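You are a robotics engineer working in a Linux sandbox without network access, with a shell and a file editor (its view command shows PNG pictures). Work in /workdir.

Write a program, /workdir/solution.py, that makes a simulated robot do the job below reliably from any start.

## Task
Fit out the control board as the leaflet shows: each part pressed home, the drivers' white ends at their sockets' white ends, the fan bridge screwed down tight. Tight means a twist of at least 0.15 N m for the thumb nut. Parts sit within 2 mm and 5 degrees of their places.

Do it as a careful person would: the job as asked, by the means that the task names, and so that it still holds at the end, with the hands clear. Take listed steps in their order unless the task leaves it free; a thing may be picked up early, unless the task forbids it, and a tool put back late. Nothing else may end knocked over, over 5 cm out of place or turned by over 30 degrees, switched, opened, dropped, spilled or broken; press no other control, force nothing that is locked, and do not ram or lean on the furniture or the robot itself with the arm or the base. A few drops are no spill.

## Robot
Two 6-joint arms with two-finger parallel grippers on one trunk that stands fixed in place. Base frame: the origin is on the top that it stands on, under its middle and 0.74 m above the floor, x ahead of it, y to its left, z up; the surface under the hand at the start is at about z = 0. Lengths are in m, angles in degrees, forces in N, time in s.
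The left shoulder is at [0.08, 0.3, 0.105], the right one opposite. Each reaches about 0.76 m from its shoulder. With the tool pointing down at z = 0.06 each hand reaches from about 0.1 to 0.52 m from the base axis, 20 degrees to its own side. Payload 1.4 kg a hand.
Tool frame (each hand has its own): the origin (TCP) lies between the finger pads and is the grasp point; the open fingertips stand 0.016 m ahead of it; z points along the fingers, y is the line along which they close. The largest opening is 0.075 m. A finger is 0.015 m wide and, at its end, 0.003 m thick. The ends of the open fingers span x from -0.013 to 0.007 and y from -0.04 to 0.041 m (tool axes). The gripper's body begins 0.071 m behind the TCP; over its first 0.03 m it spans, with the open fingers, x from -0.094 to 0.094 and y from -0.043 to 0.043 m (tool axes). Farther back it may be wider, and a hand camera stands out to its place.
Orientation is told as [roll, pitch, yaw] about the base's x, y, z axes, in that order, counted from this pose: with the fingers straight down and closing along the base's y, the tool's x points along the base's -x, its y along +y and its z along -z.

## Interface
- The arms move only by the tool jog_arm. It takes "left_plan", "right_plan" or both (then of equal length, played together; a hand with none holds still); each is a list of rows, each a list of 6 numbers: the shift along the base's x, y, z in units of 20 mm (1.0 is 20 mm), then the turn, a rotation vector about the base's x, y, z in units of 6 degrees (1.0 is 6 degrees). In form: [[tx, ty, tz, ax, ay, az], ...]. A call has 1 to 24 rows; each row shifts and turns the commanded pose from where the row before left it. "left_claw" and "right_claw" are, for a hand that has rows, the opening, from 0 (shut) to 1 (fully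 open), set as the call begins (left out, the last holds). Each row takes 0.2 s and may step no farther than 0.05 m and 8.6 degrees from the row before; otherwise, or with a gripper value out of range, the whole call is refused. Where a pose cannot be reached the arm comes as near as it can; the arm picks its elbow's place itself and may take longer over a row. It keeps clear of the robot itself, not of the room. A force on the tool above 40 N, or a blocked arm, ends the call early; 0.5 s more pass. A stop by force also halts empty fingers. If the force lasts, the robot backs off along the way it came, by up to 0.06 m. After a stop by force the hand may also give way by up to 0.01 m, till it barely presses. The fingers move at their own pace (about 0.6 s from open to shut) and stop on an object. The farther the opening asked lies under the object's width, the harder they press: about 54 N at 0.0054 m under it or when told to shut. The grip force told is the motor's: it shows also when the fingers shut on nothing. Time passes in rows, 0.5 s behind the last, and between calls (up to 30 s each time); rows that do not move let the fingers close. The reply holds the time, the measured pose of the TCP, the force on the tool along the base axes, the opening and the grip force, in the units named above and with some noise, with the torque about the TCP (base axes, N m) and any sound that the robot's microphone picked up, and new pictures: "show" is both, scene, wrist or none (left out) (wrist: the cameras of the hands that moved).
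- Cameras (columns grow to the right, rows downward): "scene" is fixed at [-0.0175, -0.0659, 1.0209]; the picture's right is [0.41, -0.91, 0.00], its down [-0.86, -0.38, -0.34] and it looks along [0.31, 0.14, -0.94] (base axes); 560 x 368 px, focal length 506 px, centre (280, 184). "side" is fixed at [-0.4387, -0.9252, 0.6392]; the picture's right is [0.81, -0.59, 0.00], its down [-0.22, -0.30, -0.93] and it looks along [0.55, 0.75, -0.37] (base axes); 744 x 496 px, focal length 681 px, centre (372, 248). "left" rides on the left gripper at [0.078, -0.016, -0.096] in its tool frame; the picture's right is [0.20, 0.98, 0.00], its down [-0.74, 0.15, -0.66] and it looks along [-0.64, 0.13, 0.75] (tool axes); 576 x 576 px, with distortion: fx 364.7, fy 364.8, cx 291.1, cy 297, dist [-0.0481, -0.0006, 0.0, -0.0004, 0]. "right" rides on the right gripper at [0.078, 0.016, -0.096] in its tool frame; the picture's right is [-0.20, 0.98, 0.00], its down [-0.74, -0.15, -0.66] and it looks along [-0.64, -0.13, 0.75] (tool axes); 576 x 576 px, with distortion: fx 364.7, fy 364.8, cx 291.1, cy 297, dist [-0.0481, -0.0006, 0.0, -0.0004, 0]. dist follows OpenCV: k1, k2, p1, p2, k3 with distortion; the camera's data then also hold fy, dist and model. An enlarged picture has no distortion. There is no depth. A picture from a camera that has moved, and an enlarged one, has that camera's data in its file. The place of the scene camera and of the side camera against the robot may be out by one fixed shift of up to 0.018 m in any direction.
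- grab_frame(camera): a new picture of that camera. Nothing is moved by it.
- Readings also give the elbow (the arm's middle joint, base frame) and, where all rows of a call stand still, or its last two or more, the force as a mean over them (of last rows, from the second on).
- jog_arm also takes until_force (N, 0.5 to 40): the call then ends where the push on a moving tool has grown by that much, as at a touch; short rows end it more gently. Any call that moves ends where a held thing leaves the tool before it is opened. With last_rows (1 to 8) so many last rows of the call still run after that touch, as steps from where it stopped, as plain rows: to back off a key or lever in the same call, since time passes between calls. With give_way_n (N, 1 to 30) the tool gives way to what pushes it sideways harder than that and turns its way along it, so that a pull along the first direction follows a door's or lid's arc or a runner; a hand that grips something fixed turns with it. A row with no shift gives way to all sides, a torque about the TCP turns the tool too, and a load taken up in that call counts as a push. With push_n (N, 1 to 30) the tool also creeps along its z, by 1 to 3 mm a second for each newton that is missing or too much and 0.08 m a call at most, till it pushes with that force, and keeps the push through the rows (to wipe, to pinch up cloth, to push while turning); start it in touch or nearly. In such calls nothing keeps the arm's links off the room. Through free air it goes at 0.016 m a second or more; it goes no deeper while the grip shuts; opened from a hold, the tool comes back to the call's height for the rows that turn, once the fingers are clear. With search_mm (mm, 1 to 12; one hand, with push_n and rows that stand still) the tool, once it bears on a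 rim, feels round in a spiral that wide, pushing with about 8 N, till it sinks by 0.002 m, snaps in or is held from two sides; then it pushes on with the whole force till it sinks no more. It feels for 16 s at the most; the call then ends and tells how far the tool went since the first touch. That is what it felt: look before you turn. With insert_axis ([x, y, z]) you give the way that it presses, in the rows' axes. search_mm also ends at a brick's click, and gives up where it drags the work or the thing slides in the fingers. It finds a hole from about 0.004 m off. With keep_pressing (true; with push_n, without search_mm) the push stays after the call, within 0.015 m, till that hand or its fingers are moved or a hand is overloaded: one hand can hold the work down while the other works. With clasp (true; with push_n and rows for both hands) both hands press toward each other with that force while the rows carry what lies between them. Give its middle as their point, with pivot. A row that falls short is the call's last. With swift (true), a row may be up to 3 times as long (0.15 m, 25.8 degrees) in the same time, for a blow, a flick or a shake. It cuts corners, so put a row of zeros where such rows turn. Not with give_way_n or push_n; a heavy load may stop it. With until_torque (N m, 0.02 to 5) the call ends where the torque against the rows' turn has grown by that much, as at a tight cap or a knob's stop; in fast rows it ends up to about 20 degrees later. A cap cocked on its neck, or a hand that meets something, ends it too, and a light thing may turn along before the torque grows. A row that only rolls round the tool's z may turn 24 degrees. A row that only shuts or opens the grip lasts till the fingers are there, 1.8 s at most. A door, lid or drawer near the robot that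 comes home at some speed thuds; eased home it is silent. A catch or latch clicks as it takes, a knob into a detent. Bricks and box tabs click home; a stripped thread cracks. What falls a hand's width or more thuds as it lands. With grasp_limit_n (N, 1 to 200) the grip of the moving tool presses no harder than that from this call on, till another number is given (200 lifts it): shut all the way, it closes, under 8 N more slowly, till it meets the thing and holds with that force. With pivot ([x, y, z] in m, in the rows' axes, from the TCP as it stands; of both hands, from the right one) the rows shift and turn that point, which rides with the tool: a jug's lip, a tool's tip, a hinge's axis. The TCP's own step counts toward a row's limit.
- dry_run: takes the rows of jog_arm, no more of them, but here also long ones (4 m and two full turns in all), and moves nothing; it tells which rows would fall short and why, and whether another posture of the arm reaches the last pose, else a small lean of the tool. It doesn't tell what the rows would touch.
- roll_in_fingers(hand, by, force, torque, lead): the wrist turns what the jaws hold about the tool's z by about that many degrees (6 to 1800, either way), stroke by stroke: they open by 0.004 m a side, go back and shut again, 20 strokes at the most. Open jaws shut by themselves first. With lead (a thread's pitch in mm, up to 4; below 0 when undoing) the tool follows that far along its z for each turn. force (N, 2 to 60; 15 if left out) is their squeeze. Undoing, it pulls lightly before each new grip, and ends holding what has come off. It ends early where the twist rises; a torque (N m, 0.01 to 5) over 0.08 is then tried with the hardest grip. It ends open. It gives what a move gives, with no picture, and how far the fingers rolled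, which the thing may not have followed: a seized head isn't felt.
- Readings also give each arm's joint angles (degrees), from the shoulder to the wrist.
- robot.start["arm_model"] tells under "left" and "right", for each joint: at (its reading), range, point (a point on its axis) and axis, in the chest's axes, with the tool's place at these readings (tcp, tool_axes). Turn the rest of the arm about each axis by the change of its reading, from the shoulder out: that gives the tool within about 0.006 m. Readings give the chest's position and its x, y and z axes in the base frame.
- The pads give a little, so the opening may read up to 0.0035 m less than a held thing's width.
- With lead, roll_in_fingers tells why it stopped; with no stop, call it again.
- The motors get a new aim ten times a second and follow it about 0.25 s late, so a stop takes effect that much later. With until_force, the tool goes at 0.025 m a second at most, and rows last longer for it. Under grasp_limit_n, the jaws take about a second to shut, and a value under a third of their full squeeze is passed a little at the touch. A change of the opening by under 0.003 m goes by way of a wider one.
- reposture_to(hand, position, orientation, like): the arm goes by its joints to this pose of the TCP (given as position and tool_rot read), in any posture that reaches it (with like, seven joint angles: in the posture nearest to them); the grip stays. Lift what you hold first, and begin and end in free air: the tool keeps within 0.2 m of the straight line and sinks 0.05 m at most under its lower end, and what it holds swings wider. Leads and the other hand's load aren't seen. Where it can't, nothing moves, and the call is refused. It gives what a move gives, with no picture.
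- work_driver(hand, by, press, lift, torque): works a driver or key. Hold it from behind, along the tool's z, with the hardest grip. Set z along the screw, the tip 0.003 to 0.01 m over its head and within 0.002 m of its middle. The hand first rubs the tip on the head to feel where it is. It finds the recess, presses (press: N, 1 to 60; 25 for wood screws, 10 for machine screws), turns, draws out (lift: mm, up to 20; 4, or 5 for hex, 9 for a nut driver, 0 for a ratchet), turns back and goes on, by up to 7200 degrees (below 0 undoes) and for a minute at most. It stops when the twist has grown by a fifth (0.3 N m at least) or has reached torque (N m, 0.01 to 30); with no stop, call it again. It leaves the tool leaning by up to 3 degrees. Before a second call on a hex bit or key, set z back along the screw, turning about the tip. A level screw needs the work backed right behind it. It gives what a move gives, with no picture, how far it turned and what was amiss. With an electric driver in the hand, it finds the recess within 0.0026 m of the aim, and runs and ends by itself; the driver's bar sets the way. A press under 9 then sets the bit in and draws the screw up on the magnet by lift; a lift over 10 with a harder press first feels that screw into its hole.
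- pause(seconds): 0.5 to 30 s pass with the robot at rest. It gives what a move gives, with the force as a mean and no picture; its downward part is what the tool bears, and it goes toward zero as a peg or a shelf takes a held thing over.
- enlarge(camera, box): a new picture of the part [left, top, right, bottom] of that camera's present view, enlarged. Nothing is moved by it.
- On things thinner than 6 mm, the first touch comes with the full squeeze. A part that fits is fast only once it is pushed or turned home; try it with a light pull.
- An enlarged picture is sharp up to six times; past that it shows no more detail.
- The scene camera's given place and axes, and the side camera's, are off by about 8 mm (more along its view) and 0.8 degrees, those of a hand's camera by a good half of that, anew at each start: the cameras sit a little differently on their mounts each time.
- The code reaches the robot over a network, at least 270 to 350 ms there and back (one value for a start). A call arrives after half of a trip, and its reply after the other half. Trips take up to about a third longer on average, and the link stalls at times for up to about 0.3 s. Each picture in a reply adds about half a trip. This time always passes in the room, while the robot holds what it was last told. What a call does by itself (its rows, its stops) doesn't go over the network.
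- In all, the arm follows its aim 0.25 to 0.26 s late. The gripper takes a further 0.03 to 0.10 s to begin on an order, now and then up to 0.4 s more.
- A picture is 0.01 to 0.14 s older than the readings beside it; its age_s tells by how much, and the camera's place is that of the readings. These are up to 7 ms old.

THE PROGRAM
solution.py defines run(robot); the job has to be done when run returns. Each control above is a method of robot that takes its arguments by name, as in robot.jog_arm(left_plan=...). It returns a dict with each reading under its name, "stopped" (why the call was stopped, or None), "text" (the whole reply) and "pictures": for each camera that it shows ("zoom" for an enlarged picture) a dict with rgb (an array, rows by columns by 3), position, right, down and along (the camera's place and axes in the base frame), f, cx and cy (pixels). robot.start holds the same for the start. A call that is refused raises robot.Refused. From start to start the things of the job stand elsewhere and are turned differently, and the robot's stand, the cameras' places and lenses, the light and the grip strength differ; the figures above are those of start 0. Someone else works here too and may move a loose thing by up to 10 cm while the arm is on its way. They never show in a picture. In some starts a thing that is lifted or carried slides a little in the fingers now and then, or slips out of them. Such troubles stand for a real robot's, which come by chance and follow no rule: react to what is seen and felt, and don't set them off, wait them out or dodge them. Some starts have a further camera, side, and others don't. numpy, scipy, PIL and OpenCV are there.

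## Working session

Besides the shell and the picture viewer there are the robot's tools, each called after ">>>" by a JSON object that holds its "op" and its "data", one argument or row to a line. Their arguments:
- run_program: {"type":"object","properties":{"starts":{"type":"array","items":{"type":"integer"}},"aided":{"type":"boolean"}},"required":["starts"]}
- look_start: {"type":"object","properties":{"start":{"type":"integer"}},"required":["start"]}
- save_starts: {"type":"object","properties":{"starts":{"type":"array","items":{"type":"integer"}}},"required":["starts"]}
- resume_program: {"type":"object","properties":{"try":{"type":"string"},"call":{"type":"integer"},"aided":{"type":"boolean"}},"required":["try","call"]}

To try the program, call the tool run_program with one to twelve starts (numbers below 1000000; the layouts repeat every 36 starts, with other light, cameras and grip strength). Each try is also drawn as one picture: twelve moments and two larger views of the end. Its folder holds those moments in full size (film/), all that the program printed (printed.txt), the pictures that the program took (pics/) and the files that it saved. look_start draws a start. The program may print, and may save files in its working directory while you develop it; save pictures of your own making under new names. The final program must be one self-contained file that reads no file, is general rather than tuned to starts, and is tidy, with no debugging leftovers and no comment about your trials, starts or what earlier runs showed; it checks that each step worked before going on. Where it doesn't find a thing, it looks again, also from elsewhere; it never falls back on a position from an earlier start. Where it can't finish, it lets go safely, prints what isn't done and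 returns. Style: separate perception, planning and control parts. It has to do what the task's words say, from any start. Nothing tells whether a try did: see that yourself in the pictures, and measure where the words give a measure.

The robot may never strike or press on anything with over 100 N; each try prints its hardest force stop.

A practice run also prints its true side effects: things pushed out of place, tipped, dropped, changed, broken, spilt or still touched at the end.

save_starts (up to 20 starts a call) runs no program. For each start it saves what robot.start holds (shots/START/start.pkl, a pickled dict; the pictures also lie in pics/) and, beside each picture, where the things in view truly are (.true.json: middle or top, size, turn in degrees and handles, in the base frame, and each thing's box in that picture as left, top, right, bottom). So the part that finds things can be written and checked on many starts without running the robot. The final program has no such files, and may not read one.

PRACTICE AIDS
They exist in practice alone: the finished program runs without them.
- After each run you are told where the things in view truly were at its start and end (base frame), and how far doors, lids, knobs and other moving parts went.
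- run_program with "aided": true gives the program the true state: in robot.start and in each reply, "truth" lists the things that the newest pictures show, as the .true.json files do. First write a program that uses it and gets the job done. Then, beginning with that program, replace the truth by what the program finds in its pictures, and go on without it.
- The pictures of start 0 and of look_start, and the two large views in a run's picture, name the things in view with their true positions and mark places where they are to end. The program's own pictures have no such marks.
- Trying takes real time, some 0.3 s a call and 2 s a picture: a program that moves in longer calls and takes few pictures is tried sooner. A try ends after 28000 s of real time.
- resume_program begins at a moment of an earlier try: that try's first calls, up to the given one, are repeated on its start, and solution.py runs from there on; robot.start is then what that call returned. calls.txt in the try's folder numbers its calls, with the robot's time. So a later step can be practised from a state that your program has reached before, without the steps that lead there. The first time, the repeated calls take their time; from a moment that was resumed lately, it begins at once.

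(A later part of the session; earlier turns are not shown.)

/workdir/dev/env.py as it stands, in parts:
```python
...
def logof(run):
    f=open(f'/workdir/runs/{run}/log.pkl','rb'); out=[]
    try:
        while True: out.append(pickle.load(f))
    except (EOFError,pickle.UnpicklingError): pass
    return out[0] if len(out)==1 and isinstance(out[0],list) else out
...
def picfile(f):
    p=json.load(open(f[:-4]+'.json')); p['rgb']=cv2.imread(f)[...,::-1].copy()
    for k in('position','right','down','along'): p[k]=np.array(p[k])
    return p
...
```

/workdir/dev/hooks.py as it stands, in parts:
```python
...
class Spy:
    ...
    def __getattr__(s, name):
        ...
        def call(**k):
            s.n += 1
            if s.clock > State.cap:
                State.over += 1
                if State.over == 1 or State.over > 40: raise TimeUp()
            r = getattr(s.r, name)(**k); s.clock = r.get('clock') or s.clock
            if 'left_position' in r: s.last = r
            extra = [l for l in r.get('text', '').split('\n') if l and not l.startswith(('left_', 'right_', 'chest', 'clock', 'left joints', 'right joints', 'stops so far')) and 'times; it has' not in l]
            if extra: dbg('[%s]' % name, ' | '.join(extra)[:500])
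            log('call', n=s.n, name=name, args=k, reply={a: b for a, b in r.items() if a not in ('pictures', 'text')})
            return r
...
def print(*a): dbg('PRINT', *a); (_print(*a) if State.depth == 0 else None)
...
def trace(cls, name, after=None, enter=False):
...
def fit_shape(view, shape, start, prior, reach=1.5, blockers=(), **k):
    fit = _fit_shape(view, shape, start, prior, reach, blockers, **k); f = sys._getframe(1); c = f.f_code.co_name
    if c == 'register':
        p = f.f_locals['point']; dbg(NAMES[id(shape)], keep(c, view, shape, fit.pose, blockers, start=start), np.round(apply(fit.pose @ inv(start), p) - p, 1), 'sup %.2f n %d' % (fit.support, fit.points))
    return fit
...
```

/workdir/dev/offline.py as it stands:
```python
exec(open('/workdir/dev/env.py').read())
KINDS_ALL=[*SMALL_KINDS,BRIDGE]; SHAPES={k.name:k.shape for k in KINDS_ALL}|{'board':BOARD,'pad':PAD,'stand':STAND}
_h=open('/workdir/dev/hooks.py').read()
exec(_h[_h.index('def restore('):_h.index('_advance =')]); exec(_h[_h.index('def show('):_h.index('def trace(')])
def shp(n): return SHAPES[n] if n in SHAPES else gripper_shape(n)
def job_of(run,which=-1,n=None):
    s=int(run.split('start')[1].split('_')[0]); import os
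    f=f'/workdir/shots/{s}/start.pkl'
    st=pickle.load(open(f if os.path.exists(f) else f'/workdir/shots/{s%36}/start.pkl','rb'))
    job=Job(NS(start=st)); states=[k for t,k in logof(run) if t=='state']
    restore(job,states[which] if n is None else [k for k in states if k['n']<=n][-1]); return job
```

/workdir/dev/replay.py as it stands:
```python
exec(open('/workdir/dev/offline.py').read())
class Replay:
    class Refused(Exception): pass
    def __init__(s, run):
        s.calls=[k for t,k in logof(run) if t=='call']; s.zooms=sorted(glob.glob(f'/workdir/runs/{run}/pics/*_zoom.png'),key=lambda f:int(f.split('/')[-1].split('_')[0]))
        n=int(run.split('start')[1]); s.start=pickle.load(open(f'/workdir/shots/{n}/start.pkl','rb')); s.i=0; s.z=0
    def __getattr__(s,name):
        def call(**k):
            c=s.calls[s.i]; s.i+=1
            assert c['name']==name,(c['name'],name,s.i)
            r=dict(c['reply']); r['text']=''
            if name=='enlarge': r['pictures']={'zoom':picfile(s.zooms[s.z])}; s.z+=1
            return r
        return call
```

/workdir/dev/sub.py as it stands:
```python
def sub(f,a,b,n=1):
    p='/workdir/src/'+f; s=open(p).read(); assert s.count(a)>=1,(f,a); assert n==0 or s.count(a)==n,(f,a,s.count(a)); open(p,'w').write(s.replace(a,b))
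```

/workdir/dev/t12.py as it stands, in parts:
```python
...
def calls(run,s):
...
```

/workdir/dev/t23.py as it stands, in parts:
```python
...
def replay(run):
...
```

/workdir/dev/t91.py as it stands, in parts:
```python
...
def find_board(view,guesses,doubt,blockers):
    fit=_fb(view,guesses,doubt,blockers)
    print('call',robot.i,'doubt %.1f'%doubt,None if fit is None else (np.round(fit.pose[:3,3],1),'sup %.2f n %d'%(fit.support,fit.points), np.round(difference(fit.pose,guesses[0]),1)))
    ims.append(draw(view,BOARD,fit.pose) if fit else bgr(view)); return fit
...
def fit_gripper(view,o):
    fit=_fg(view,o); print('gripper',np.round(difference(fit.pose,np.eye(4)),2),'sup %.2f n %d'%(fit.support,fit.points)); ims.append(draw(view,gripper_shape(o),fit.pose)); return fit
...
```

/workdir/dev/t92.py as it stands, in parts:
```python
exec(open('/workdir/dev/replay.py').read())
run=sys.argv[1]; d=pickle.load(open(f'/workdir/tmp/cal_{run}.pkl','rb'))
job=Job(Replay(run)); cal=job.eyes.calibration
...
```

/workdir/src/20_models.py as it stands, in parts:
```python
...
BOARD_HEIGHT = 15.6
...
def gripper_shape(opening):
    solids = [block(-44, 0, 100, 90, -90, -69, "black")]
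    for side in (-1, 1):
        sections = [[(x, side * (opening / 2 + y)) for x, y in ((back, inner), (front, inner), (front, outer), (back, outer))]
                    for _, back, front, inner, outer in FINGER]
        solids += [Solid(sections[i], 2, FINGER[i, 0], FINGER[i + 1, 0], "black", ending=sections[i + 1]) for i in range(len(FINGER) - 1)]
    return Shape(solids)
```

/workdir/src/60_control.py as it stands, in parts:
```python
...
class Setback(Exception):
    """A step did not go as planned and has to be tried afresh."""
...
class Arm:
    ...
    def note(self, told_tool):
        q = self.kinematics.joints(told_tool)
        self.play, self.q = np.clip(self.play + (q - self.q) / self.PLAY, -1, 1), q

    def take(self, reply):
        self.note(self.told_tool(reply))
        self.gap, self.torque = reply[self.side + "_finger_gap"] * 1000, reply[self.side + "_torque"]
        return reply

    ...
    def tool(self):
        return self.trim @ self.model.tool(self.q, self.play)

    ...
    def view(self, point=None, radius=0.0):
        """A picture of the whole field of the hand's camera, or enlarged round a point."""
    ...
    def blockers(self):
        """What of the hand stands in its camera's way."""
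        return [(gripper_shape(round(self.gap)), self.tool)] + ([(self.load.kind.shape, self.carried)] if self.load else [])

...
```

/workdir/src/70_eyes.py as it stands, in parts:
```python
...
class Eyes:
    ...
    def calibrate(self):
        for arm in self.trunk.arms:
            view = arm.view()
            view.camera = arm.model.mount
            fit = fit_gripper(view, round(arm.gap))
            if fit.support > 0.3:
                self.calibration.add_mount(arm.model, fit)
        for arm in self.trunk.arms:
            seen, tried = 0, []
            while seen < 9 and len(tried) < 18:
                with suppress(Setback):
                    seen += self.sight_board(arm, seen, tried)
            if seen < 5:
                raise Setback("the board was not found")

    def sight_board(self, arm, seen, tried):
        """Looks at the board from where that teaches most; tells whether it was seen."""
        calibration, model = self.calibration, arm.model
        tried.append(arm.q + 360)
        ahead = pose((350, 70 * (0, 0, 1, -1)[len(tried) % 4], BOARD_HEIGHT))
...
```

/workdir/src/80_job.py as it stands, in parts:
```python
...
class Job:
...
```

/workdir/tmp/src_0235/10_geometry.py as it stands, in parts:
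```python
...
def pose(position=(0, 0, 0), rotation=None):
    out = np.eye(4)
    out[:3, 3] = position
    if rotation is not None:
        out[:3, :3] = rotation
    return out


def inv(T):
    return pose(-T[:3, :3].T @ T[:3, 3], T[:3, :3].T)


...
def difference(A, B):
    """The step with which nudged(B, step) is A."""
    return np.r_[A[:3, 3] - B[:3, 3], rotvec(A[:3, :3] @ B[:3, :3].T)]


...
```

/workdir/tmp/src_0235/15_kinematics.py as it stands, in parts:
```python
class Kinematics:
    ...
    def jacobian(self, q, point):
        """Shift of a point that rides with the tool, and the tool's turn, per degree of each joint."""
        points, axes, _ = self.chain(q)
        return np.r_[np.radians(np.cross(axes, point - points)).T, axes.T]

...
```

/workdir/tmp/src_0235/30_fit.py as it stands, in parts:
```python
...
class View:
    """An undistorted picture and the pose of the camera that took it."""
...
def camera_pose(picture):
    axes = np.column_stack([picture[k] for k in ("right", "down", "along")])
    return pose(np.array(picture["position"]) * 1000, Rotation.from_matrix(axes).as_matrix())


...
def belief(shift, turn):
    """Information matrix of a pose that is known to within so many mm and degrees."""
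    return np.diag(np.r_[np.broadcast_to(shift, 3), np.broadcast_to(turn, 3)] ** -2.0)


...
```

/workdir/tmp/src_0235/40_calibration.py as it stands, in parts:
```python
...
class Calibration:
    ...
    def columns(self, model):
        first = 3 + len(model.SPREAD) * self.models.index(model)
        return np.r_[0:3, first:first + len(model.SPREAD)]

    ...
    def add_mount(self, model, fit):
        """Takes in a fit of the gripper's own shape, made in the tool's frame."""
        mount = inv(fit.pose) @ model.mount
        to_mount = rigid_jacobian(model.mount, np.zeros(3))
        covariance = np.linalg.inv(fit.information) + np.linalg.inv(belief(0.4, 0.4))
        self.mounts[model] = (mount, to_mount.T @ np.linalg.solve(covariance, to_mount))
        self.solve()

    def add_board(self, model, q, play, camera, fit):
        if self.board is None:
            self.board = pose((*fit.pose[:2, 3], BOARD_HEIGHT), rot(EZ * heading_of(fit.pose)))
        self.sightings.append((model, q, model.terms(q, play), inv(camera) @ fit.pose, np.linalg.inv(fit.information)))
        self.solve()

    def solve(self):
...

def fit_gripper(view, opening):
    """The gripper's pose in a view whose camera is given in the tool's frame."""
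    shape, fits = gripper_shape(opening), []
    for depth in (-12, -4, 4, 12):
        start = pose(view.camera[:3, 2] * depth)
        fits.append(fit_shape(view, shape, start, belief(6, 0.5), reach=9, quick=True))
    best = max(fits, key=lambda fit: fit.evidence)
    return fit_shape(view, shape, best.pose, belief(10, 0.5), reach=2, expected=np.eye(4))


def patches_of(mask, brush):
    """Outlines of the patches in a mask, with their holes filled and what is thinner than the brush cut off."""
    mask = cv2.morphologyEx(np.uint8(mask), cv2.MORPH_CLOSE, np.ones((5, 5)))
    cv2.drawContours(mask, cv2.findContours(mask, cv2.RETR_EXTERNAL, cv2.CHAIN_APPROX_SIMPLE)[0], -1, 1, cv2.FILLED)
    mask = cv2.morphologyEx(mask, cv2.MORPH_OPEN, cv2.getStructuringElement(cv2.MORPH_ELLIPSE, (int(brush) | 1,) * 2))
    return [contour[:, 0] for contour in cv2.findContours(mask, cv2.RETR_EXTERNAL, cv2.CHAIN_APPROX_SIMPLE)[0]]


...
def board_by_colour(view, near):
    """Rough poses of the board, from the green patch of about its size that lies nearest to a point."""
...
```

```bash
cd /workdir; cat > dev/t93.py <<'E'
# gathers the sightings of recorded calibrations: tmp/cal_RUN.pkl
exec(open('/workdir/dev/replay.py').read())
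def gather(run):
    robot=Replay(run); job=Job(robot); cal=job.eyes.calibration; arms={a.side:a for a in job.trunk.arms}
    first=[k for t,k in logof(run) if t=='fit'][0]['call']; z=0; hands={}; wides={}
    for c in robot.calls[:first]:
        if c['name']!='enlarge':
            if 'left_position' in c['reply']:
                for a in arms.values():
                    if a.side+'_plan' in c['args'] or c['args'].get('hand')==a.side: a.take(c['reply'])
            continue
        arm=arms[c['args']['camera']]; p=picfile(robot.zooms[z]); z+=1
        arm.note(camera_pose(p)@inv(arm.model.told_mount)); view=View(p,arm.tool@arm.model.mount)
        if z<=2: hands[arm.side]=(p,round(arm.gap)); continue
        if c['n']==first: break
        expected=pose((350,0,BOARD_HEIGHT)) if cal.board is None else cal.board
        doubt=99 if cal.board is None else 2.5*np.sqrt(np.trace(cal.doubt(arm.model,arm.q)[:3,:3]))
        fit=find_board(view,[expected]*(cal.board is not None)+board_by_colour(view,expected[:3,3]),doubt,arm.blockers())
        if fit: cal.add_board(arm.model,arm.q,arm.play,view.camera,fit)
    res=[[],[]]
    for model,q,terms,seen,cov in cal.sightings:
        camera,J,noise=cal.jacobian(model,q,terms); miss=difference(camera@seen,cal.board); res[cal.models.index(model)].append(round(miss@np.linalg.solve(cov+noise,miss)))
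    print(run,res)
    for arm in arms.values():
        p,gap=hands[arm.side]; sd=np.sqrt(np.diag(np.linalg.inv(cal.information)))[cal.columns(arm.model)[-6:]]
        old=fit_gripper(View(p,arm.model.told_mount),gap); m_old=inv(old.pose)@arm.model.told_mount
        new=fit_shape(View(p,arm.model.mount),gripper_shape(gap),np.eye(4),belief(2.5,0.5),reach=4)
        print('  ',arm.side[0],'old sup %.2f'%old.support,difference(arm.model.mount@inv(m_old),np.eye(4)),'new sup %.2f'%new.support,difference(new.pose,np.eye(4)),flush=True)
    pickle.dump(dict(s=[(cal.models.index(m),q,t,s,c) for m,q,t,s,c in cal.sightings],hands=hands,board=cal.board),open(f'/workdir/tmp/cal_{run}.pkl','wb'))
for run in sys.argv[1:]: gather(run)
E
ls runs | grep -E "^0(1[6-9]|2)" | tr '\n' ' '; (OMP_NUM_THREADS=1 timeout 250 python dev/t93.py 025_start41 025_start65 025_start140 025_start67 024_start5 024_start8 024_start24 024_start29 > tmp/a.txt 2>&1 &  OMP_NUM_THREADS=1 timeout 250 python dev/t93.py 021_start77 021_start83 021_start93 021_start104 020_start12 020_start18 020_start32 020_start4 > tmp/b.txt 2>&1; wait); cat tmp/a.txt tmp/b.txt
```

```text
016_start1 017_start1 018_start1 018_start18 018_start2 018_start24 019_start39 019_start4 019_start54 019_start68 020_start12 020_start18 020_start24 020_start32 020_start4 021_start104 021_start77 021_start83 021_start93 022_start5 023_start5 024_start24 024_start29 024_start5 024_start8 025_start140 025_start41 025_start65 025_start67 025_start41 [[3, 5, 2, 3, 2, 1, 1, 2, 3], [1, 2, 3, 2, 3, 1, 3, 1, 5]]
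   l old sup 0.39 [ 10.26   3.06 -17.65  -0.16  -0.2    0.21] new sup 0.55 [ 0.02  0.2  -0.25  0.   -0.19  0.41]
   r old sup 0.67 [ 0.64  0.64 -0.65  0.28 -0.31  0.03] new sup 0.63 [ 0.46  0.56  0.28 -0.   -0.24 -0.15]
025_start65 [[0, 6, 0, 3, 10, 1, 5, 2, 15], [3, 2, 2, 4, 11, 3, 12, 2, 11]]
   l old sup 0.64 [ 0.64 -0.03 -0.75 -0.44 -0.32 -0.19] new sup 0.63 [ 0.69  0.04 -0.76 -0.35 -0.24 -0.04]
   r old sup 0.64 [ 0.12  0.87 -0.6   0.33 -0.23  0.25] new sup 0.64 [ 0.17  0.89 -0.61  0.31 -0.18  0.24]
025_start140 [[2, 4, 1, 1, 1, 5, 2, 1, 2], [2, 2, 3, 1, 6, 2, 6, 1, 1]]
   l old sup 0.57 [ 0.32  0.47 -1.41 -0.2  -0.17  0.45] new sup 0.53 [ 0.08  0.43 -0.4  -0.08 -0.1   0.35]
   r old sup 0.66 [ 0.36  0.66 -0.37  0.39 -0.23  0.29] new sup 0.67 [ 0.37  0.66 -0.37  0.38 -0.2   0.28]
025_start67 [[6, 1, 6, 1, 3, 4, 7, 5, 3], [3, 4, 4, 3, 7, 4, 1, 2, 2]]
   l old sup 0.56 [-0.09  0.12  0.98 -0.29 -0.28  0.22] new sup 0.55 [-0.08  0.05  0.94 -0.14 -0.27  0.27]
   r old sup 0.62 [ 0.38  0.63  0.78 -0.17 -0.39 -0.47] new sup 0.67 [ 0.59  1.05 -0.19  0.29 -0.47  0.3 ]
024_start5 [[2, 2, 12, 2, 0, 2, 3, 1, 1], [2, 5, 5, 1, 4, 3, 1, 3, 2]]
   l old sup 0.50 [ 1.29  0.11 -4.91 -0.45  0.15  0.35] new sup 0.65 [-0.39 -0.07 -0.05 -0.25 -0.29 -0.08]
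   r old sup 0.59 [-1.25 -0.42 -0.41  0.27 -0.24 -0.07] new sup 0.59 [-1.32 -0.43 -0.44  0.26 -0.35 -0.09]
024_start8 [[6, 6, 3, 2, 5, 1, 1, 4, 1], [2, 1, 7, 5, 4, 2, 2, 7, 2]]
   l old sup 0.40 [ 1.59 -0.38 -4.97 -0.02  0.14  0.08] new sup 0.57 [ 0.18  0.08  0.42 -0.14 -0.17  0.28]
   r old sup 0.58 [ 0.04  0.99 -0.01  0.32 -0.23  0.29] new sup 0.58 [ 0.02  0.96 -0.05  0.25 -0.28  0.18]
024_start24 [[2, 2, 2, 2, 2, 1, 1, 2, 5], [2, 7, 5, 4, 4, 3, 3, 2, 2]]
   l old sup 0.54 [-0.46  0.06 -0.65 -0.32 -0.48  0.18] new sup 0.52 [-0.39  0.07 -0.61 -0.24 -0.37  0.24]
   r old sup 0.52 [ 0.44 -0.25  0.68  0.23 -0.33  0.24] new sup 0.56 [ 0.77 -0.23 -0.37  0.4  -0.1   0.38]
024_start29 [[3, 2, 2, 6, 3, 1, 2, 4, 1], [3, 8, 3, 8, 7, 3, 2, 11, 1]]
   l old sup 0.39 [-1.96 -0.07  5.3   0.54 -0.26  0.36] new sup 0.58 [-0.54  0.19  1.1  -0.45 -0.38 -0.11]
   r old sup 0.60 [ 0.04 -0.28  0.1   0.13 -0.34  0.4 ] new sup 0.60 [ 0.03 -0.33  0.07  0.14 -0.4   0.32]
021_start77 [[4, 3, 4, 1, 2, 0, 1, 1, 2], [5, 4, 2, 3, 4, 6, 7, 4, 4]]
   l old sup 0.56 [-0.4   0.09  0.92 -0.06 -0.16  0.64] new sup 0.56 [-0.36  0.11  0.93 -0.07 -0.11  0.67]
   r old sup 0.59 [ 0.74 -0.43 -1.25 -0.03  0.23 -0.5 ] new sup 0.65 [ 0.54 -0.08 -1.2   0.37 -0.16  0.11]
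021_start83 [[3, 2, 3, 3, 2, 6, 3, 2, 3], [7, 8, 2, 3, 2, 2, 3, 3, 7]]
   l old sup 0.59 [-0.04  0.29 -1.43 -0.4  -0.49  0.04] new sup 0.56 [-0.07  0.54 -0.53 -0.06 -0.22  0.47]
   r old sup 0.63 [-0.4  -0.75 -1.23  0.43 -0.17  0.16] new sup 0.61 [-0.7  -0.7  -0.33  0.35 -0.31  0.3 ]
021_start93 [[4, 13, 6, 3, 2, 8, 18, 31, 7], [5, 4, 1, 1, 3, 2, 4, 4, 7]]
   l old sup 0.70 [ 0.03  0.78  0.23 -0.47 -0.16  0.04] new sup 0.69 [ 0.09  0.8   0.2  -0.43 -0.12  0.09]
   r old sup 0.62 [-0.11  0.7  -1.26  0.38 -0.07  0.23] new sup 0.57 [-0.41  0.67 -0.23  0.37 -0.28  0.24]
021_start104 [[6, 4, 2, 1, 2, 3, 1, 1, 2], [2, 5, 5, 3, 2, 5, 1, 3, 3]]
   l old sup 0.58 [ 0.81  0.29 -1.4  -0.43 -0.04  0.66] new sup 0.54 [ 0.19  0.29  0.5  -0.43 -0.3   0.4 ]
   r old sup 0.52 [ 0.88  1.48 -4.11 -0.08 -0.25 -0.12] new sup 0.67 [-0.21  0.94 -0.68  0.29 -0.14  0.03]
020_start12 [[2, 4, 2, 3, 2, 2, 1, 1, 3], [2, 1, 3, 1, 2, 13, 2, 2, 9]]
   l old sup 0.57 [ 0.11 -0.36  0.38 -0.03 -0.23  0.16] new sup 0.58 [ 0.41 -0.39 -0.52 -0.11 -0.11  0.16]
   r old sup 0.28 [  1.63  -0.08 -10.01   0.1    0.29   0.16] new sup 0.61 [ 0.01 -0.05 -0.7   0.28 -0.33  0.24]
020_start18 [[2, 3, 8, 1, 2, 4, 8, 3, 4], [1, 2, 2, 1, 3, 1, 11, 7, 4]]
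   l old sup 0.34 [ 1.37 -0.75 -6.67 -0.42 -0.08 -0.37] new sup 0.60 [-0.39 -0.62  0.94 -0.25 -0.34 -0.42]
   r old sup 0.57 [ 1.97 -0.24 -3.76  0.19  0.28 -0.  ] new sup 0.58 [ 0.78 -0.74 -0.16  0.51 -0.01  0.1 ]
020_start32 [[2, 3, 3, 0, 1, 1, 2, 2, 3], [3, 1, 7, 2, 1, 2, 3, 2, 3]]
   l old sup 0.60 [ 0.18  0.48 -0.66 -0.44 -0.02  0.35] new sup 0.57 [-0.27  0.39  0.51 -0.46 -0.21  0.09]
   r old sup 0.54 [ 2.3   1.02 -5.2  -0.22  0.28 -0.4 ] new sup 0.59 [ 0.18  0.2  -0.18  0.42 -0.32  0.08]
020_start4 [[6, 7, 3, 6, 9, 4, 3, 2, 6], [5, 1, 6, 6, 1, 2, 7, 2, 1]]
   l old sup 0.58 [-0.52  0.29  0.41 -0.24 -0.3  -0.15] new sup 0.58 [-0.28  0.58 -0.06 -0.34 -0.17  0.2 ]
   r old sup 0.67 [-0.52  0.29  0.13  0.09 -0.3   0.46] new sup 0.67 [-0.41  0.27 -0.02 -0.02 -0.2   0.34]
```

```bash
cd /workdir; python - <<'E'
exec(open('/workdir/dev/sub.py').read())
sub('70_eyes.py', '''        for arm in self.trunk.arms:
            view = arm.view()
            view.camera = arm.model.mount
            fit = fit_gripper(view, round(arm.gap))
            if fit.support > 0.3:
                self.calibration.add_mount(arm.model, fit)
        for arm in self.trunk.arms:
            seen, tried = 0, []
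''', '''        for arm, fingers in [(arm, arm.view()) for arm in self.trunk.arms]:
            seen, tried = 0, []
''')
sub('70_eyes.py', '''                raise Setback("the board was not found")
''', '''                raise Setback("the board was not found")
            fingers.camera = arm.model.mount
            fit = fit_shape(fingers, gripper_shape(round(arm.gap)), np.eye(4), belief(2.5, 0.5), reach=4)
            if fit.support > 0.4 and np.linalg.norm(fit.pose[:3, 3]) < 2.5:
                self.calibration.add_mount(arm.model, fit)
''')
s=open('src/40_calibration.py').read()
a=s.index('def fit_gripper('); b=s.index('def patches_of(')
open('src/40_calibration.py','w').write(s[:a]+s[b:])
E
sed -n 150,290p runs/025_start65/debug.txt | cut -c1-170 | grep -v measure_load
```

```text
 245  508   > advance blue fuse@[ 419. -185.    2.] up[-0.  -1.   0.1] [318.1 -16.8  25.6]
 248  517    identify #76 blue fuse@[ 419. -188.    3.] up[0. 1. 0.] ev 142 lead 64 sup 0.86 low 0.7
 248  517    plan blue fuse@[ 419. -188.    2.] up[-0.   1.   0.1]  -> Move(16.2 R w19+11 lean -42>45 final up[0. 0. 1.] org[-2.4  0.  21.1])  (cpu 5)
 248  517    > pick blue fuse@[ 419. -188.    2.] up[-0.   1.   0.1] Move(16.2 R w19+11 lean -42>45 final up[0. 0. 1.] org[-2.4  0.  21.1])
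 250  528      refit #77 [-0.5  0.1  1.1 -1.1  0.2  0.1] sup 0.65
 258  541      lower 12.03 -> None z 14.5 F[-3.2 -1.2  3.7] gap 29.7 
 258  541     reach_round blue fuse@[ 419. -188.    2.] up[-0.   1.   0.1] Move(16.2 R w19+11 lean -42>45 final up[0. 0. 1.] org[-2.4  0.  21.1]) -> right err [-0.6  0.2 
 261  545    pick -> right F[ 0.2 -0.5  0.6] gap 17.8 
 261  545    > insert right [318.1 -16.8  25.6]
 264  553      board #80 [ 0.2  0.2 -0.3] sup 0.86 n 1420
 268  560      board #82 [-0.1  0.2 -0.2] sup 0.84 n 1516
 272  566      board #84 [ 0.  -0.1 -0.1] sup 0.85 n 1506
 276  572      board #86 [ 0.5 -0.6  0. ] sup 0.84 n 1505
 282  580      board #88 [-0.5  0.5  0.1] sup 0.85 n 1538
 288  590      board #90 [-0.1 -0.2  0.1] sup 0.84 n 1511
 294  599      board #92 [ 0.3 -0.  -0.1] sup 0.84 n 1525
 299  608     SETBACK in line_up right [318.1 -16.8  25.6] : the blue fuse could not be lined up
 299  608   PRINT 15 A fuse: the blue fuse could not be lined up; trying again
 299  608   > recover 
 301  612    > set_down right
 308  626     lower 13.96 -> None z 15.4 F[-2.  -3.3  4.5] gap 17.8 
 310  630   > advance blue fuse@[176. -15.   2.] up[ 0.  -1.   0.1] [318.1 -16.8  25.6]
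 312  633    identify #94 blue fuse@[176. -11.   3.] up[0. 1. 0.] ev 141 lead 69 sup 0.88 low 0.6
 313  633      [dry_run] every row is in reach
 314  633      [dry_run] every row is in reach
 314  633    plan blue fuse@[176. -11.   2.] up[-0.   1.   0.1]  -> Move(21.6 R w19+11 lean -42>45 final up[0. 0. 1.] org[-2.4  0.  21.1])  (cpu 5)
 314  633    > pick blue fuse@[176. -11.   2.] up[-0.   1.   0.1] Move(21.6 R w19+11 lean -42>45 final up[0. 0. 1.] org[-2.4  0.  21.1])
 316  642      refit #95 [-0.  -0.1 -0.4  1.   0.4  0.3] sup 0.77
 321  652      lower 11.40 -> None z 15.2 F[-2.8 -3.8  7.2] gap 29.4 
 321  652     reach_round blue fuse@[176. -11.   2.] up[-0.   1.   0.1] Move(21.6 R w19+11 lean -42>45 final up[0. 0. 1.] org[-2.4  0.  21.1]) -> right err [-0.5  0.4 -0.
 324  655    pick -> right F[-0.2 -0.7  0.5] gap 17.8 
 324  655    > insert right [318.1 -16.8  25.6]
 326  662      board #98 [ 0.7 -0.1 -0.1] sup 0.85 n 1441
 331  670      board #100 [-0.1  0.  -0.1] sup 0.83 n 1515
 335  676      board #102 [-0.5  0.1 -0.5] sup 0.84 n 1518
 339  681      board #104 [ 0.8 -0.2  0.5] sup 0.84 n 1510
 342  686      board #106 [-0.9  0.6 -0.6] sup 0.84 n 1546
 346  691      board #108 [ 0.  -0.2  0.3] sup 0.85 n 1528
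 350  697      board #110 [-0.4  0.2 -0.2] sup 0.84 n 1527
 352  701     SETBACK in line_up right [318.1 -16.8  25.6] : the blue fuse could not be lined up
 352  701   PRINT 15 A fuse: the blue fuse could not be lined up; trying again
 352  701   > recover 
 354  705    > set_down right
 362  721     lower 14.19 -> None z 15.2 F[-0.6 -1.8  4.2] gap 17.8 
 364  724   > advance blue fuse@[176. -15.   2.] up[ 0.  -1.   0.1] [318.1 -16.8  25.6]
 366  728    identify #112 blue fuse@[175. -10.   3.] up[ 0.  -1.   0.1] ev 125 lead 63 sup 0.75 low 0.1
 367  728      [dry_run] right hand would fall short: row 1 (row 1: joint 6 at its end (1 is at the shoulder); short by 0.045 m and 124.0 degrees; another posture of the 
 367  728    plan blue fuse@[175. -10.   2.] up[-0.  -1.   0.1]  -> Move(7.8 R w19+11 lean 32>-55 final up[0. 0. 1.] org[-0.9  0.  17.1])  (cpu 4)
 367  728    > pick blue fuse@[175. -10.   2.] up[-0.  -1.   0.1] Move(7.8 R w19+11 lean 32>-55 final up[0. 0. 1.] org[-0.9  0.  17.1])
 370  743      refit #113 [-0.3 -0.5  0.5 -0.  -0.5 -0.1] sup 0.80
 375  752      lower 12.66 -> None z 15.8 F[-1.3 -2.7  6.5] gap 30.4 
 375  752     reach_round blue fuse@[175. -10.   2.] up[-0.  -1.   0.1] Move(7.8 R w19+11 lean 32>-55 final up[0. 0. 1.] org[-0.9  0.  17.1]) -> right err [-0.5  0.2 -1.4
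 378  756    pick -> right F[0.8 0.8 0. ] gap 17.8 
 378  756    > insert right [318.1 -16.8  25.6]
 380  762      board #116 [ 0.5 -0.7 -0.4] sup 0.77 n 1664
 385  770      board #118 [-0.1  0.6  0.1] sup 0.82 n 1494
 387  773      board #120 [-0.1 -0.2 -0.2] sup 0.81 n 1497
 387  773     line_up right [318.1 -16.8  25.6] -> None part-seat [ 0.7  0.6 10.4  0.6 -0.1 -0.7] F[-0.3  0.4  1.4] gap 17.8 q3 122 
 391  779     lower 37.64 -> None part-seat [ 0.3 -0.2  5.1 -0.5 -0.3 -0.8] F[-2.5 -3.6  4.8] gap 17.8 
 392  781     push 10 [318.36 -17.04  30.7 ] -> False part-seat [-1.9  3.5  2.6  0.2  0.2 -0.3] F[-0.8 -1.5  9.9] gap 17.8 
 393  783     push 16 [316.14 -13.29  28.17] -> False part-seat [-2.7  4.5  0.8  0.7  0.3 -0.1] F[-2.5 -3.5 18.4] gap 17.8 
 394  784    insert -> False  
 397  788     board #121 [-1.1  1.  -0.4] sup 0.79 n 1681
 397  788     seat #122 sup 0.82
 397  788    check_seat right blue fuse@[317. -15.  32.] up[ 0. -0.  1.] [318.1 -16.8  25.6] -> [ 0.04  0.63  3.75  0.16 -2.59 -1.58]  
 399  792     board #123 [-0.4  0.7 -0.2] sup 0.83 n 2117
 399  792     seat #124 sup 0.92
 399  792    check_seat right blue fuse@[318. -16.  32.] up[-0.  0.  1.] [318.1 -16.8  25.6] -> [-0.01  0.67  3.76  0.61  1.71 -0.05]  
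 399  792    > press right blue fuse@[318. -16.  32.] up[-0. -0.  1.] [317.3 -16.8  54. ]
 405  803     lower 56.25 -> None z 56.9 F[-2.5 -2.3  1.4] gap 10.9 
 406  804     push 10 [319.36 -15.42  40.93] -> False z 56.0 F[-2.1 -1.6  7. ] gap 10.9 
 407  806     push 16 [319.29 -15.15  40.  ] -> False z 54.2 F[-0.3 -1.3 12.5] gap 10.9 
 408  808       [jog_arm] heard: snap
 408  808     push 22 [318.57 -15.46  38.19] -> True z 50.5 F[ 0.4 -0.4 18.2] gap 10.9 
 410  811    press -> True  
 411  811     board #125 [-0.4  0.4 -0.3] sup 0.81 n 2081
 411  811     seat #126 sup 0.93
 411  811    check_seat right blue fuse@[318. -16.  32.] up[-0. -0.  1.] [318.1 -16.8  25.6] -> [-0.16  0.24  0.05 -0.15  0.8  -0.1 ]  
 411  811   advance -> True  
 411  811  fit -> True  
 411  811  > fit 10 A fuse red fuse [317.2 -49.8  25.6]
 411  811   > advance red fuse@[ 140. -282.    6.] up[-0. -1.  0.] [317.2 -49.8  25.6]
 413  816    identify #127 red fuse@[ 137. -284.    4.] up[-0. -1.  0.] ev 126 lead 37 sup 0.83 low 1.5
 413  816    plan red fuse@[ 137. -284.    2.] up[ 0.  -1.   0.1]  -> None  (cpu 9)
 413  816    plan red fuse@[ 137. -284.    2.] up[ 0.  -1.   0.1]  -> None  
 415  829     chart #128 [ 136. -279.  177.]
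 417  832     chart #129 [ 122. -110.  204.]
 417  832    look_round [ 137.01 -284.15    2.25] -> True  
 417  832   advance -> False  
 417  832   > advance red fuse@[ 137. -284.    2.] up[ 0.  -1.   0.1] [317.2 -49.8  25.6]
 419  836    identify #130 red fuse@[ 137. -284.    4.] up[-0.  -1.   0.1] ev 126 lead 42 sup 0.83 low 1.4
 419  836    plan red fuse@[ 137. -284.    2.] up[ 0.  -1.   0.1]  -> None  (cpu 8)
 419  836    plan red fuse@[ 137. -284.    2.] up[ 0.  -1.   0.1]  -> None  
 419  836    look_round [ 137.27 -284.08    2.25] -> False  
 419  836    > room_for red fuse@[ 137. -284.    2.] up[ 0.  -1.   0.1] [317.2 -49.8  25.6] (relay@[ 434. -102.   17.] up[0. 0. 1.] plug@[468. -63.  12.] up[ 0. -0.  1.] 
 420  836       [dry_run] every row is in reach
 421  836       [dry_run] every row is in reach
 422  836       [dry_run] every row is in reach
 423  836       [dry_run] every row is in reach
 424  836       [dry_run] right hand would fall short: row 1 (row 1: the arm would meet the robot's body; short by 0.005 m and 3.0 degrees; no clear posture reaches the l
 424  836      has_room  [ 143.4 -286.5   17.9] -> False [ -1.  -7. 143.  60.  87.   8.] 
 425  836       [dry_run] every row is in reach
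 426  836       [dry_run] every row is in reach
 427  836       [dry_run] every row is in reach
 428  836       [dry_run] every row is in reach
 428  836     plan red fuse@[ 137. -284.    2.] up[ 0.  -1.   0.1]  -> RoughMove(15.7 R w20+11 lean 10>10 [172. -74.] up[ 0. -1.  0.] org[ 4.8 -0.  16.6])  
 428  836    room_for -> (red fuse@[ 137. -284.    2.] up[ 0.  -1.   0.1] RoughMove(15.7 R w20+11 lean 10>10 [172. -74.] up[ 0. -1.  0.] org[ 4.8 -0.  16.6]))  
 428  836    > pick red fuse@[ 137. -284.    2.] up[ 0.  -1.   0.1] RoughMove(15.7 R w20+11 lean 10>10 [172. -74.] up[ 0. -1.  0.] org[ 4.8 -0.  16.6])
 430  853      refit #131 [-0.6 -0.5  0.5  0.4  0.4 -0. ] sup 0.87
 431  856       [jog_arm] right hand out of reach, approached as far as the arm can: row 3 (row 3: the arm would meet the robot's body; short by 0.003 m and 0.0 degrees)
 431  856      SETBACK in jog ([ -4.33 -22.26 145.54  64.42  87.29  15.52] [ -4.5  -21.67 146.19  63.39  87.22  15.34] [ -4.66 -21.05 146.81  62.35  87.16  15.17]) None :
 431  856   PRINT 10 A fuse: the right arm stopped early: out of reach; trying again
 431  856   > recover 
 433  859   > advance red fuse@[ 137. -285.    2.] up[-0. -1.  0.] [317.2 -49.8  25.6]
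 436  863    identify #132 red fuse@[ 137. -285.    4.] up[-0.  -1.   0.1] ev 138 lead 59 sup 0.88 low 1.2
 436  863    plan red fuse@[ 137. -285.    2.] up[ 0.  -1.   0.1]  -> None  (cpu 8)
 436  863    plan red fuse@[ 137. -285.    2.] up[ 0.  -1.   0.1]  -> None  
 436  863    look_round [ 136.57 -284.56    2.25] -> False  
 436  863    > room_for red fuse@[ 137. -285.    2.] up[ 0.  -1.   0.1] [317.2 -49.8  25.6] (relay@[ 434. -102.   17.] up[0. 0. 1.] plug@[468. -63.  12.] up[ 0. -0.  1.] 
```

```bash
cd /workdir; sed -n 484,530p runs/025_start65/debug.txt | cut -c1-170 | grep -v measure_load; grep -n "leeway" src/*.py | cut -c1-200; sed -n 120,186p src/20_models.py
```

```text
 693 1340     board #207 [-0.1 -0.3 -0.2] sup 0.77 n 726
 693 1340     seat #208 sup 0.89
 693 1340    check_seat left fan bridge@[377. -21.  53.] up[0. 0. 1.] [376.  -21.3  46.6] -> [ 0.46 -0.18  0.31 -0.07 -0.11  0.04]  
 693 1340   advance -> True  
 693 1340  fit -> True  
 693 1340  > fit left nut thumb nut [377.9  54.7  50.6]
 693 1340   > advance thumb nut@[ 375. -256.   11.] up[0. 0. 1.] [377.9  54.7  50.6]
 696 1349    identify #209 thumb nut@[ 379. -268.   10.] up[ 1.   0.3 -0. ] ev -40 lead 4 sup 0.01 low -1.7
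 696 1349   SETBACK in advance thumb nut@[ 375. -256.   11.] up[0. 0. 1.] [377.9  54.7  50.6] : the thumb nut is not where it was
 696 1349   PRINT left nut: the thumb nut is not where it was; trying again
 696 1349   > recover 
 698 1354   > survey [ 374.95 -256.48   11.05] (thumb nut)
 700 1358    chart #210 [ 222. -341.  269.]
 701 1358    identify #211 thumb nut@[ 431. -331.   14.] up[0. 0. 1.] ev 79 lead 58 sup 0.76 low 2.8
 701 1358   survey -> None missing [] fixtures ['board', 'stand', 'pad'] 
 701 1358   > advance thumb nut@[ 431. -331.   11.] up[0. 0. 1.] [377.9  54.7  50.6]
 703 1363    identify #212 thumb nut@[ 433. -330.   12.] up[ 0. -0.  1.] ev 87 lead 69 sup 0.83 low 1.2
 703 1363    plan thumb nut@[ 433. -330.   11.] up[ 0. -0.  1.]  -> Move(1.3 R w23+11 lean 20>20 final up[0. 0. 1.] org[-5.5  0.  24. ])  (cpu 11)
 703 1363    > pick thumb nut@[ 433. -330.   11.] up[ 0. -0.  1.] Move(1.3 R w23+11 lean 20>20 final up[0. 0. 1.] org[-5.5  0.  24. ])
 705 1380      refit #213 [-0.8 -1.1  0.6  0.6 -0.2  0.2] sup 0.84
 710 1388      lower 24.50 -> None z 22.3 F[-2.6 -1.1  0.7] gap 33.6 
 710 1388     reach_round thumb nut@[ 433. -330.   11.] up[ 0. -0.  1.] Move(1.3 R w23+11 lean 20>20 final up[0. 0. 1.] org[-5.5  0.  24. ]) -> right err [-1.8 -0.6 -2.2 
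 713 1392    pick -> right F[3.7 1.3 0.5] gap 21.3 
 713 1392    > insert right [377.9  54.7  50.6]
 715 1398      board #216 [ 1.5 -0.4  0.1] sup 0.76 n 350
 719 1405      board #218 [-1.3  1.  -0.3] sup 0.71 n 326
 723 1411      board #220 [ 0.2 -0.1  0.2] sup 0.73 n 340
 726 1415      board #222 [-0.2  0.2  0.2] sup 0.71 n 347
 732 1424      board #224 [ 0.2 -0.2 -0.4] sup 0.75 n 332
 737 1431      board #226 [-0.1  0.1  0. ] sup 0.74 n 341
 741 1437      board #228 [ 0.1 -0.1  0. ] sup 0.75 n 345
 743 1441     SETBACK in line_up right [377.9  54.7  50.6] : the thumb nut could not be lined up
 743 1441   PRINT left nut: the thumb nut could not be lined up; trying again
 743 1441   > recover 
 744 1442    > set_down right
 752 1461     lower 20.46 -> None z 21.7 F[-1.7 -3.8  3.7] gap 21.3 
 754 1465   > advance thumb nut@[ 367. -356.   11.] up[-0.  0.  1.] [377.9  54.7  50.6]
 756 1470    identify #230 thumb nut@[ 367. -357.   13.] up[-0.  0.  1.] ev 91 lead 66 sup 0.85 low 1.6
src/20_models.py:135:    `leeway` tells how closely it has to be lined up with its place: shift, tilt and turn.
src/20_models.py:145:    leeway: tuple = (0.3, 1.6, 1.2)
src/74_hands.py:133:        shift, tilt, turn = kind.leeway
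    solids = [block(0, 0, 140, 96, 0, 5, "metal", radius=1)]
    for x, y, width, depth, top in ((-46, 24, 27, 16.5, 16), (0, 24, 24.3, 10.3, 13.5), (46, 24, 24.3, 10.3, 13.5),
                                    (-26, -24, 23, 16.5, 15), (26, -24, 23, 16.5, 15)):
        solids += [block(x, y, width, depth, 5, top, "metal"), marking(rectangle(x, y, width - 8, depth - 8), 2, top, 1, "black")]
    return solids


@dataclass(eq=False)
class Kind:
    """A sort of part.

    Each of its `holds` is a pair of faces for the fingers: the heading of the line across them, their
    distance apart, their length, and their lower and upper edges. `pins` is how far the part goes into
    its place, `turns` are the turns about z that leave it the same, `rests` the axes that may point
    up when it is set down, and `leans` the angles from straight above at which it may be gripped.
    `leeway` tells how closely it has to be lined up with its place: shift, tilt and turn.
    """
    name: str
    shape: Shape
    colour: str
    holds: tuple
    pins: float
    turns: tuple = (0,)
    rests: tuple = (EZ, EX, -EX, EY, -EY)
    leans: range = range(-180, 180, 5)
    leeway: tuple = (0.3, 1.6, 1.2)


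BLUE_DRIVER, GOLD_DRIVER = (Kind(f"{colour} driver", Shape(driver_solids(colour)), colour,
                                 ((0, 15.2, 19, 0, 14), (90, 20.4, 15, 0, 9)), 6) for colour in ("blue", "gold"))
BLUE_FUSE, RED_FUSE = (Kind(f"{name} fuse", Shape(fuse_solids(colour)), colour, ((0, 19.1, 4.6, 0, 12.4), (90, 4.9, 18, 0, 12.4)),
                            6.5, (0, 180), (rot(3 * EX) @ EY, rot(-3 * EX) @ -EY)) for name, colour in (("blue", "sky"), ("red", "red")))
RELAY = Kind("relay", Shape(relay_solids()), "yellow", ((0, 22.6, 14, 0, 25), (90, 15.2, 21, 0, 25)), 9)
PLUG = Kind("plug", Shape(plug_solids()), "green", ((0, 17.1, 11.5, 0, 15), (90, 12.4, 16, 0, 15)), 7.9)
BRIDGE = Kind("fan bridge", Shape(bridge_solids()), "orange", ((90, 44.2, 30, 0, 6),), STUD_TOP - POST_TOP,
              (0, 180), (EZ,), range(-30, 31, 5), (0.55, 0.8, 0.35))
NUT = Kind("thumb nut", Shape(nut_solids(), 0.72), None, ((90, 22.8, 4, 10.5, 21.5), (90, 11.6, 4, 0, 10.4)), STUD_TOP - POST_TOP - PLATE,
           tuple(range(0, 360, 15)), (EZ, EX, -EX), range(-180, 180, 10), (0.3, 1.6, 9))
SMALL_KINDS = (BLUE_DRIVER, GOLD_DRIVER, RELAY, PLUG, BLUE_FUSE, RED_FUSE, NUT)
BOARD, STAND, PAD = Shape(board_solids()), Shape(stand_solids()), Shape([block(0, 0, 124, 96, 0, 5, "pink", radius=1)])

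# The leaflet's steps in their order: what goes where on the board.
STEPS = (
    [(f"driver {name}", kind, (x, BACK_ROW, 8.5)) for name, kind, x in
     zip(("X", "Y", "Z", "FEED"), 3 * [BLUE_DRIVER] + [GOLD_DRIVER], DRIVER_X)],
    [("15 A fuse", BLUE_FUSE, (FUSE_X[0], FRONT_ROW, 10)), ("10 A fuse", RED_FUSE, (FUSE_X[1], FRONT_ROW, 10))],
    [("relay", RELAY, (RELAY_X, FRONT_ROW, 11))] + [(f"{name} plug", PLUG, (x, FRONT_ROW, 10)) for name, x in zip(("BED", "HEAD"), PLUG_X)],
    [("fan bridge", BRIDGE, (0, BACK_ROW, POST_TOP))],
    [(f"{name} nut", NUT, (x, BACK_ROW, POST_TOP + PLATE)) for name, x in zip(("left", "right"), POST_X)],
)

# Sections of a finger in the tool's frame: z, back and front x, inner and outer y beyond half the opening.
FINGER = np.array([(16, -6.1, 4.5, 0, 1.8), (14.5, -6.3, 6.2, 0, 2.65), (3.15, -16.9, 5.7, 0.1, 5.06),
                   (-10.7, -28.8, 5.8, 0.75, 7.44), (-27, -44.1, 7.4, 1.8, 12.2), (-47, -76, 7.3, 3.0, 20.5),
                   (-52, -94, 7.3, 3.2, 21.8), (-69, -94, 7.3, 3.2, 21.8)])
FINGER_CORNERS = np.array([(-6.3, 0, 15.5), (6.2, 0, 15), (4.5, 0, 16), (-6.1, 0, 16)])
FULL_OPENING = 75.0


@lru_cache(maxsize=None)
def gripper_shape(opening):
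    solids = [block(-44, 0, 100, 90, -90, -69, "black")]
    for side in (-1, 1):
        sections = [[(x, side * (opening / 2 + y)) for x, y in ((back, inner), (front, inner), (front, outer), (back, outer))]
                    for _, back, front, inner, outer in FINGER]
        solids += [Solid(sections[i], 2, FINGER[i, 0], FINGER[i + 1, 0], "black", ending=sections[i + 1]) for i in range(len(FINGER) - 1)]
    return Shape(solids)
```

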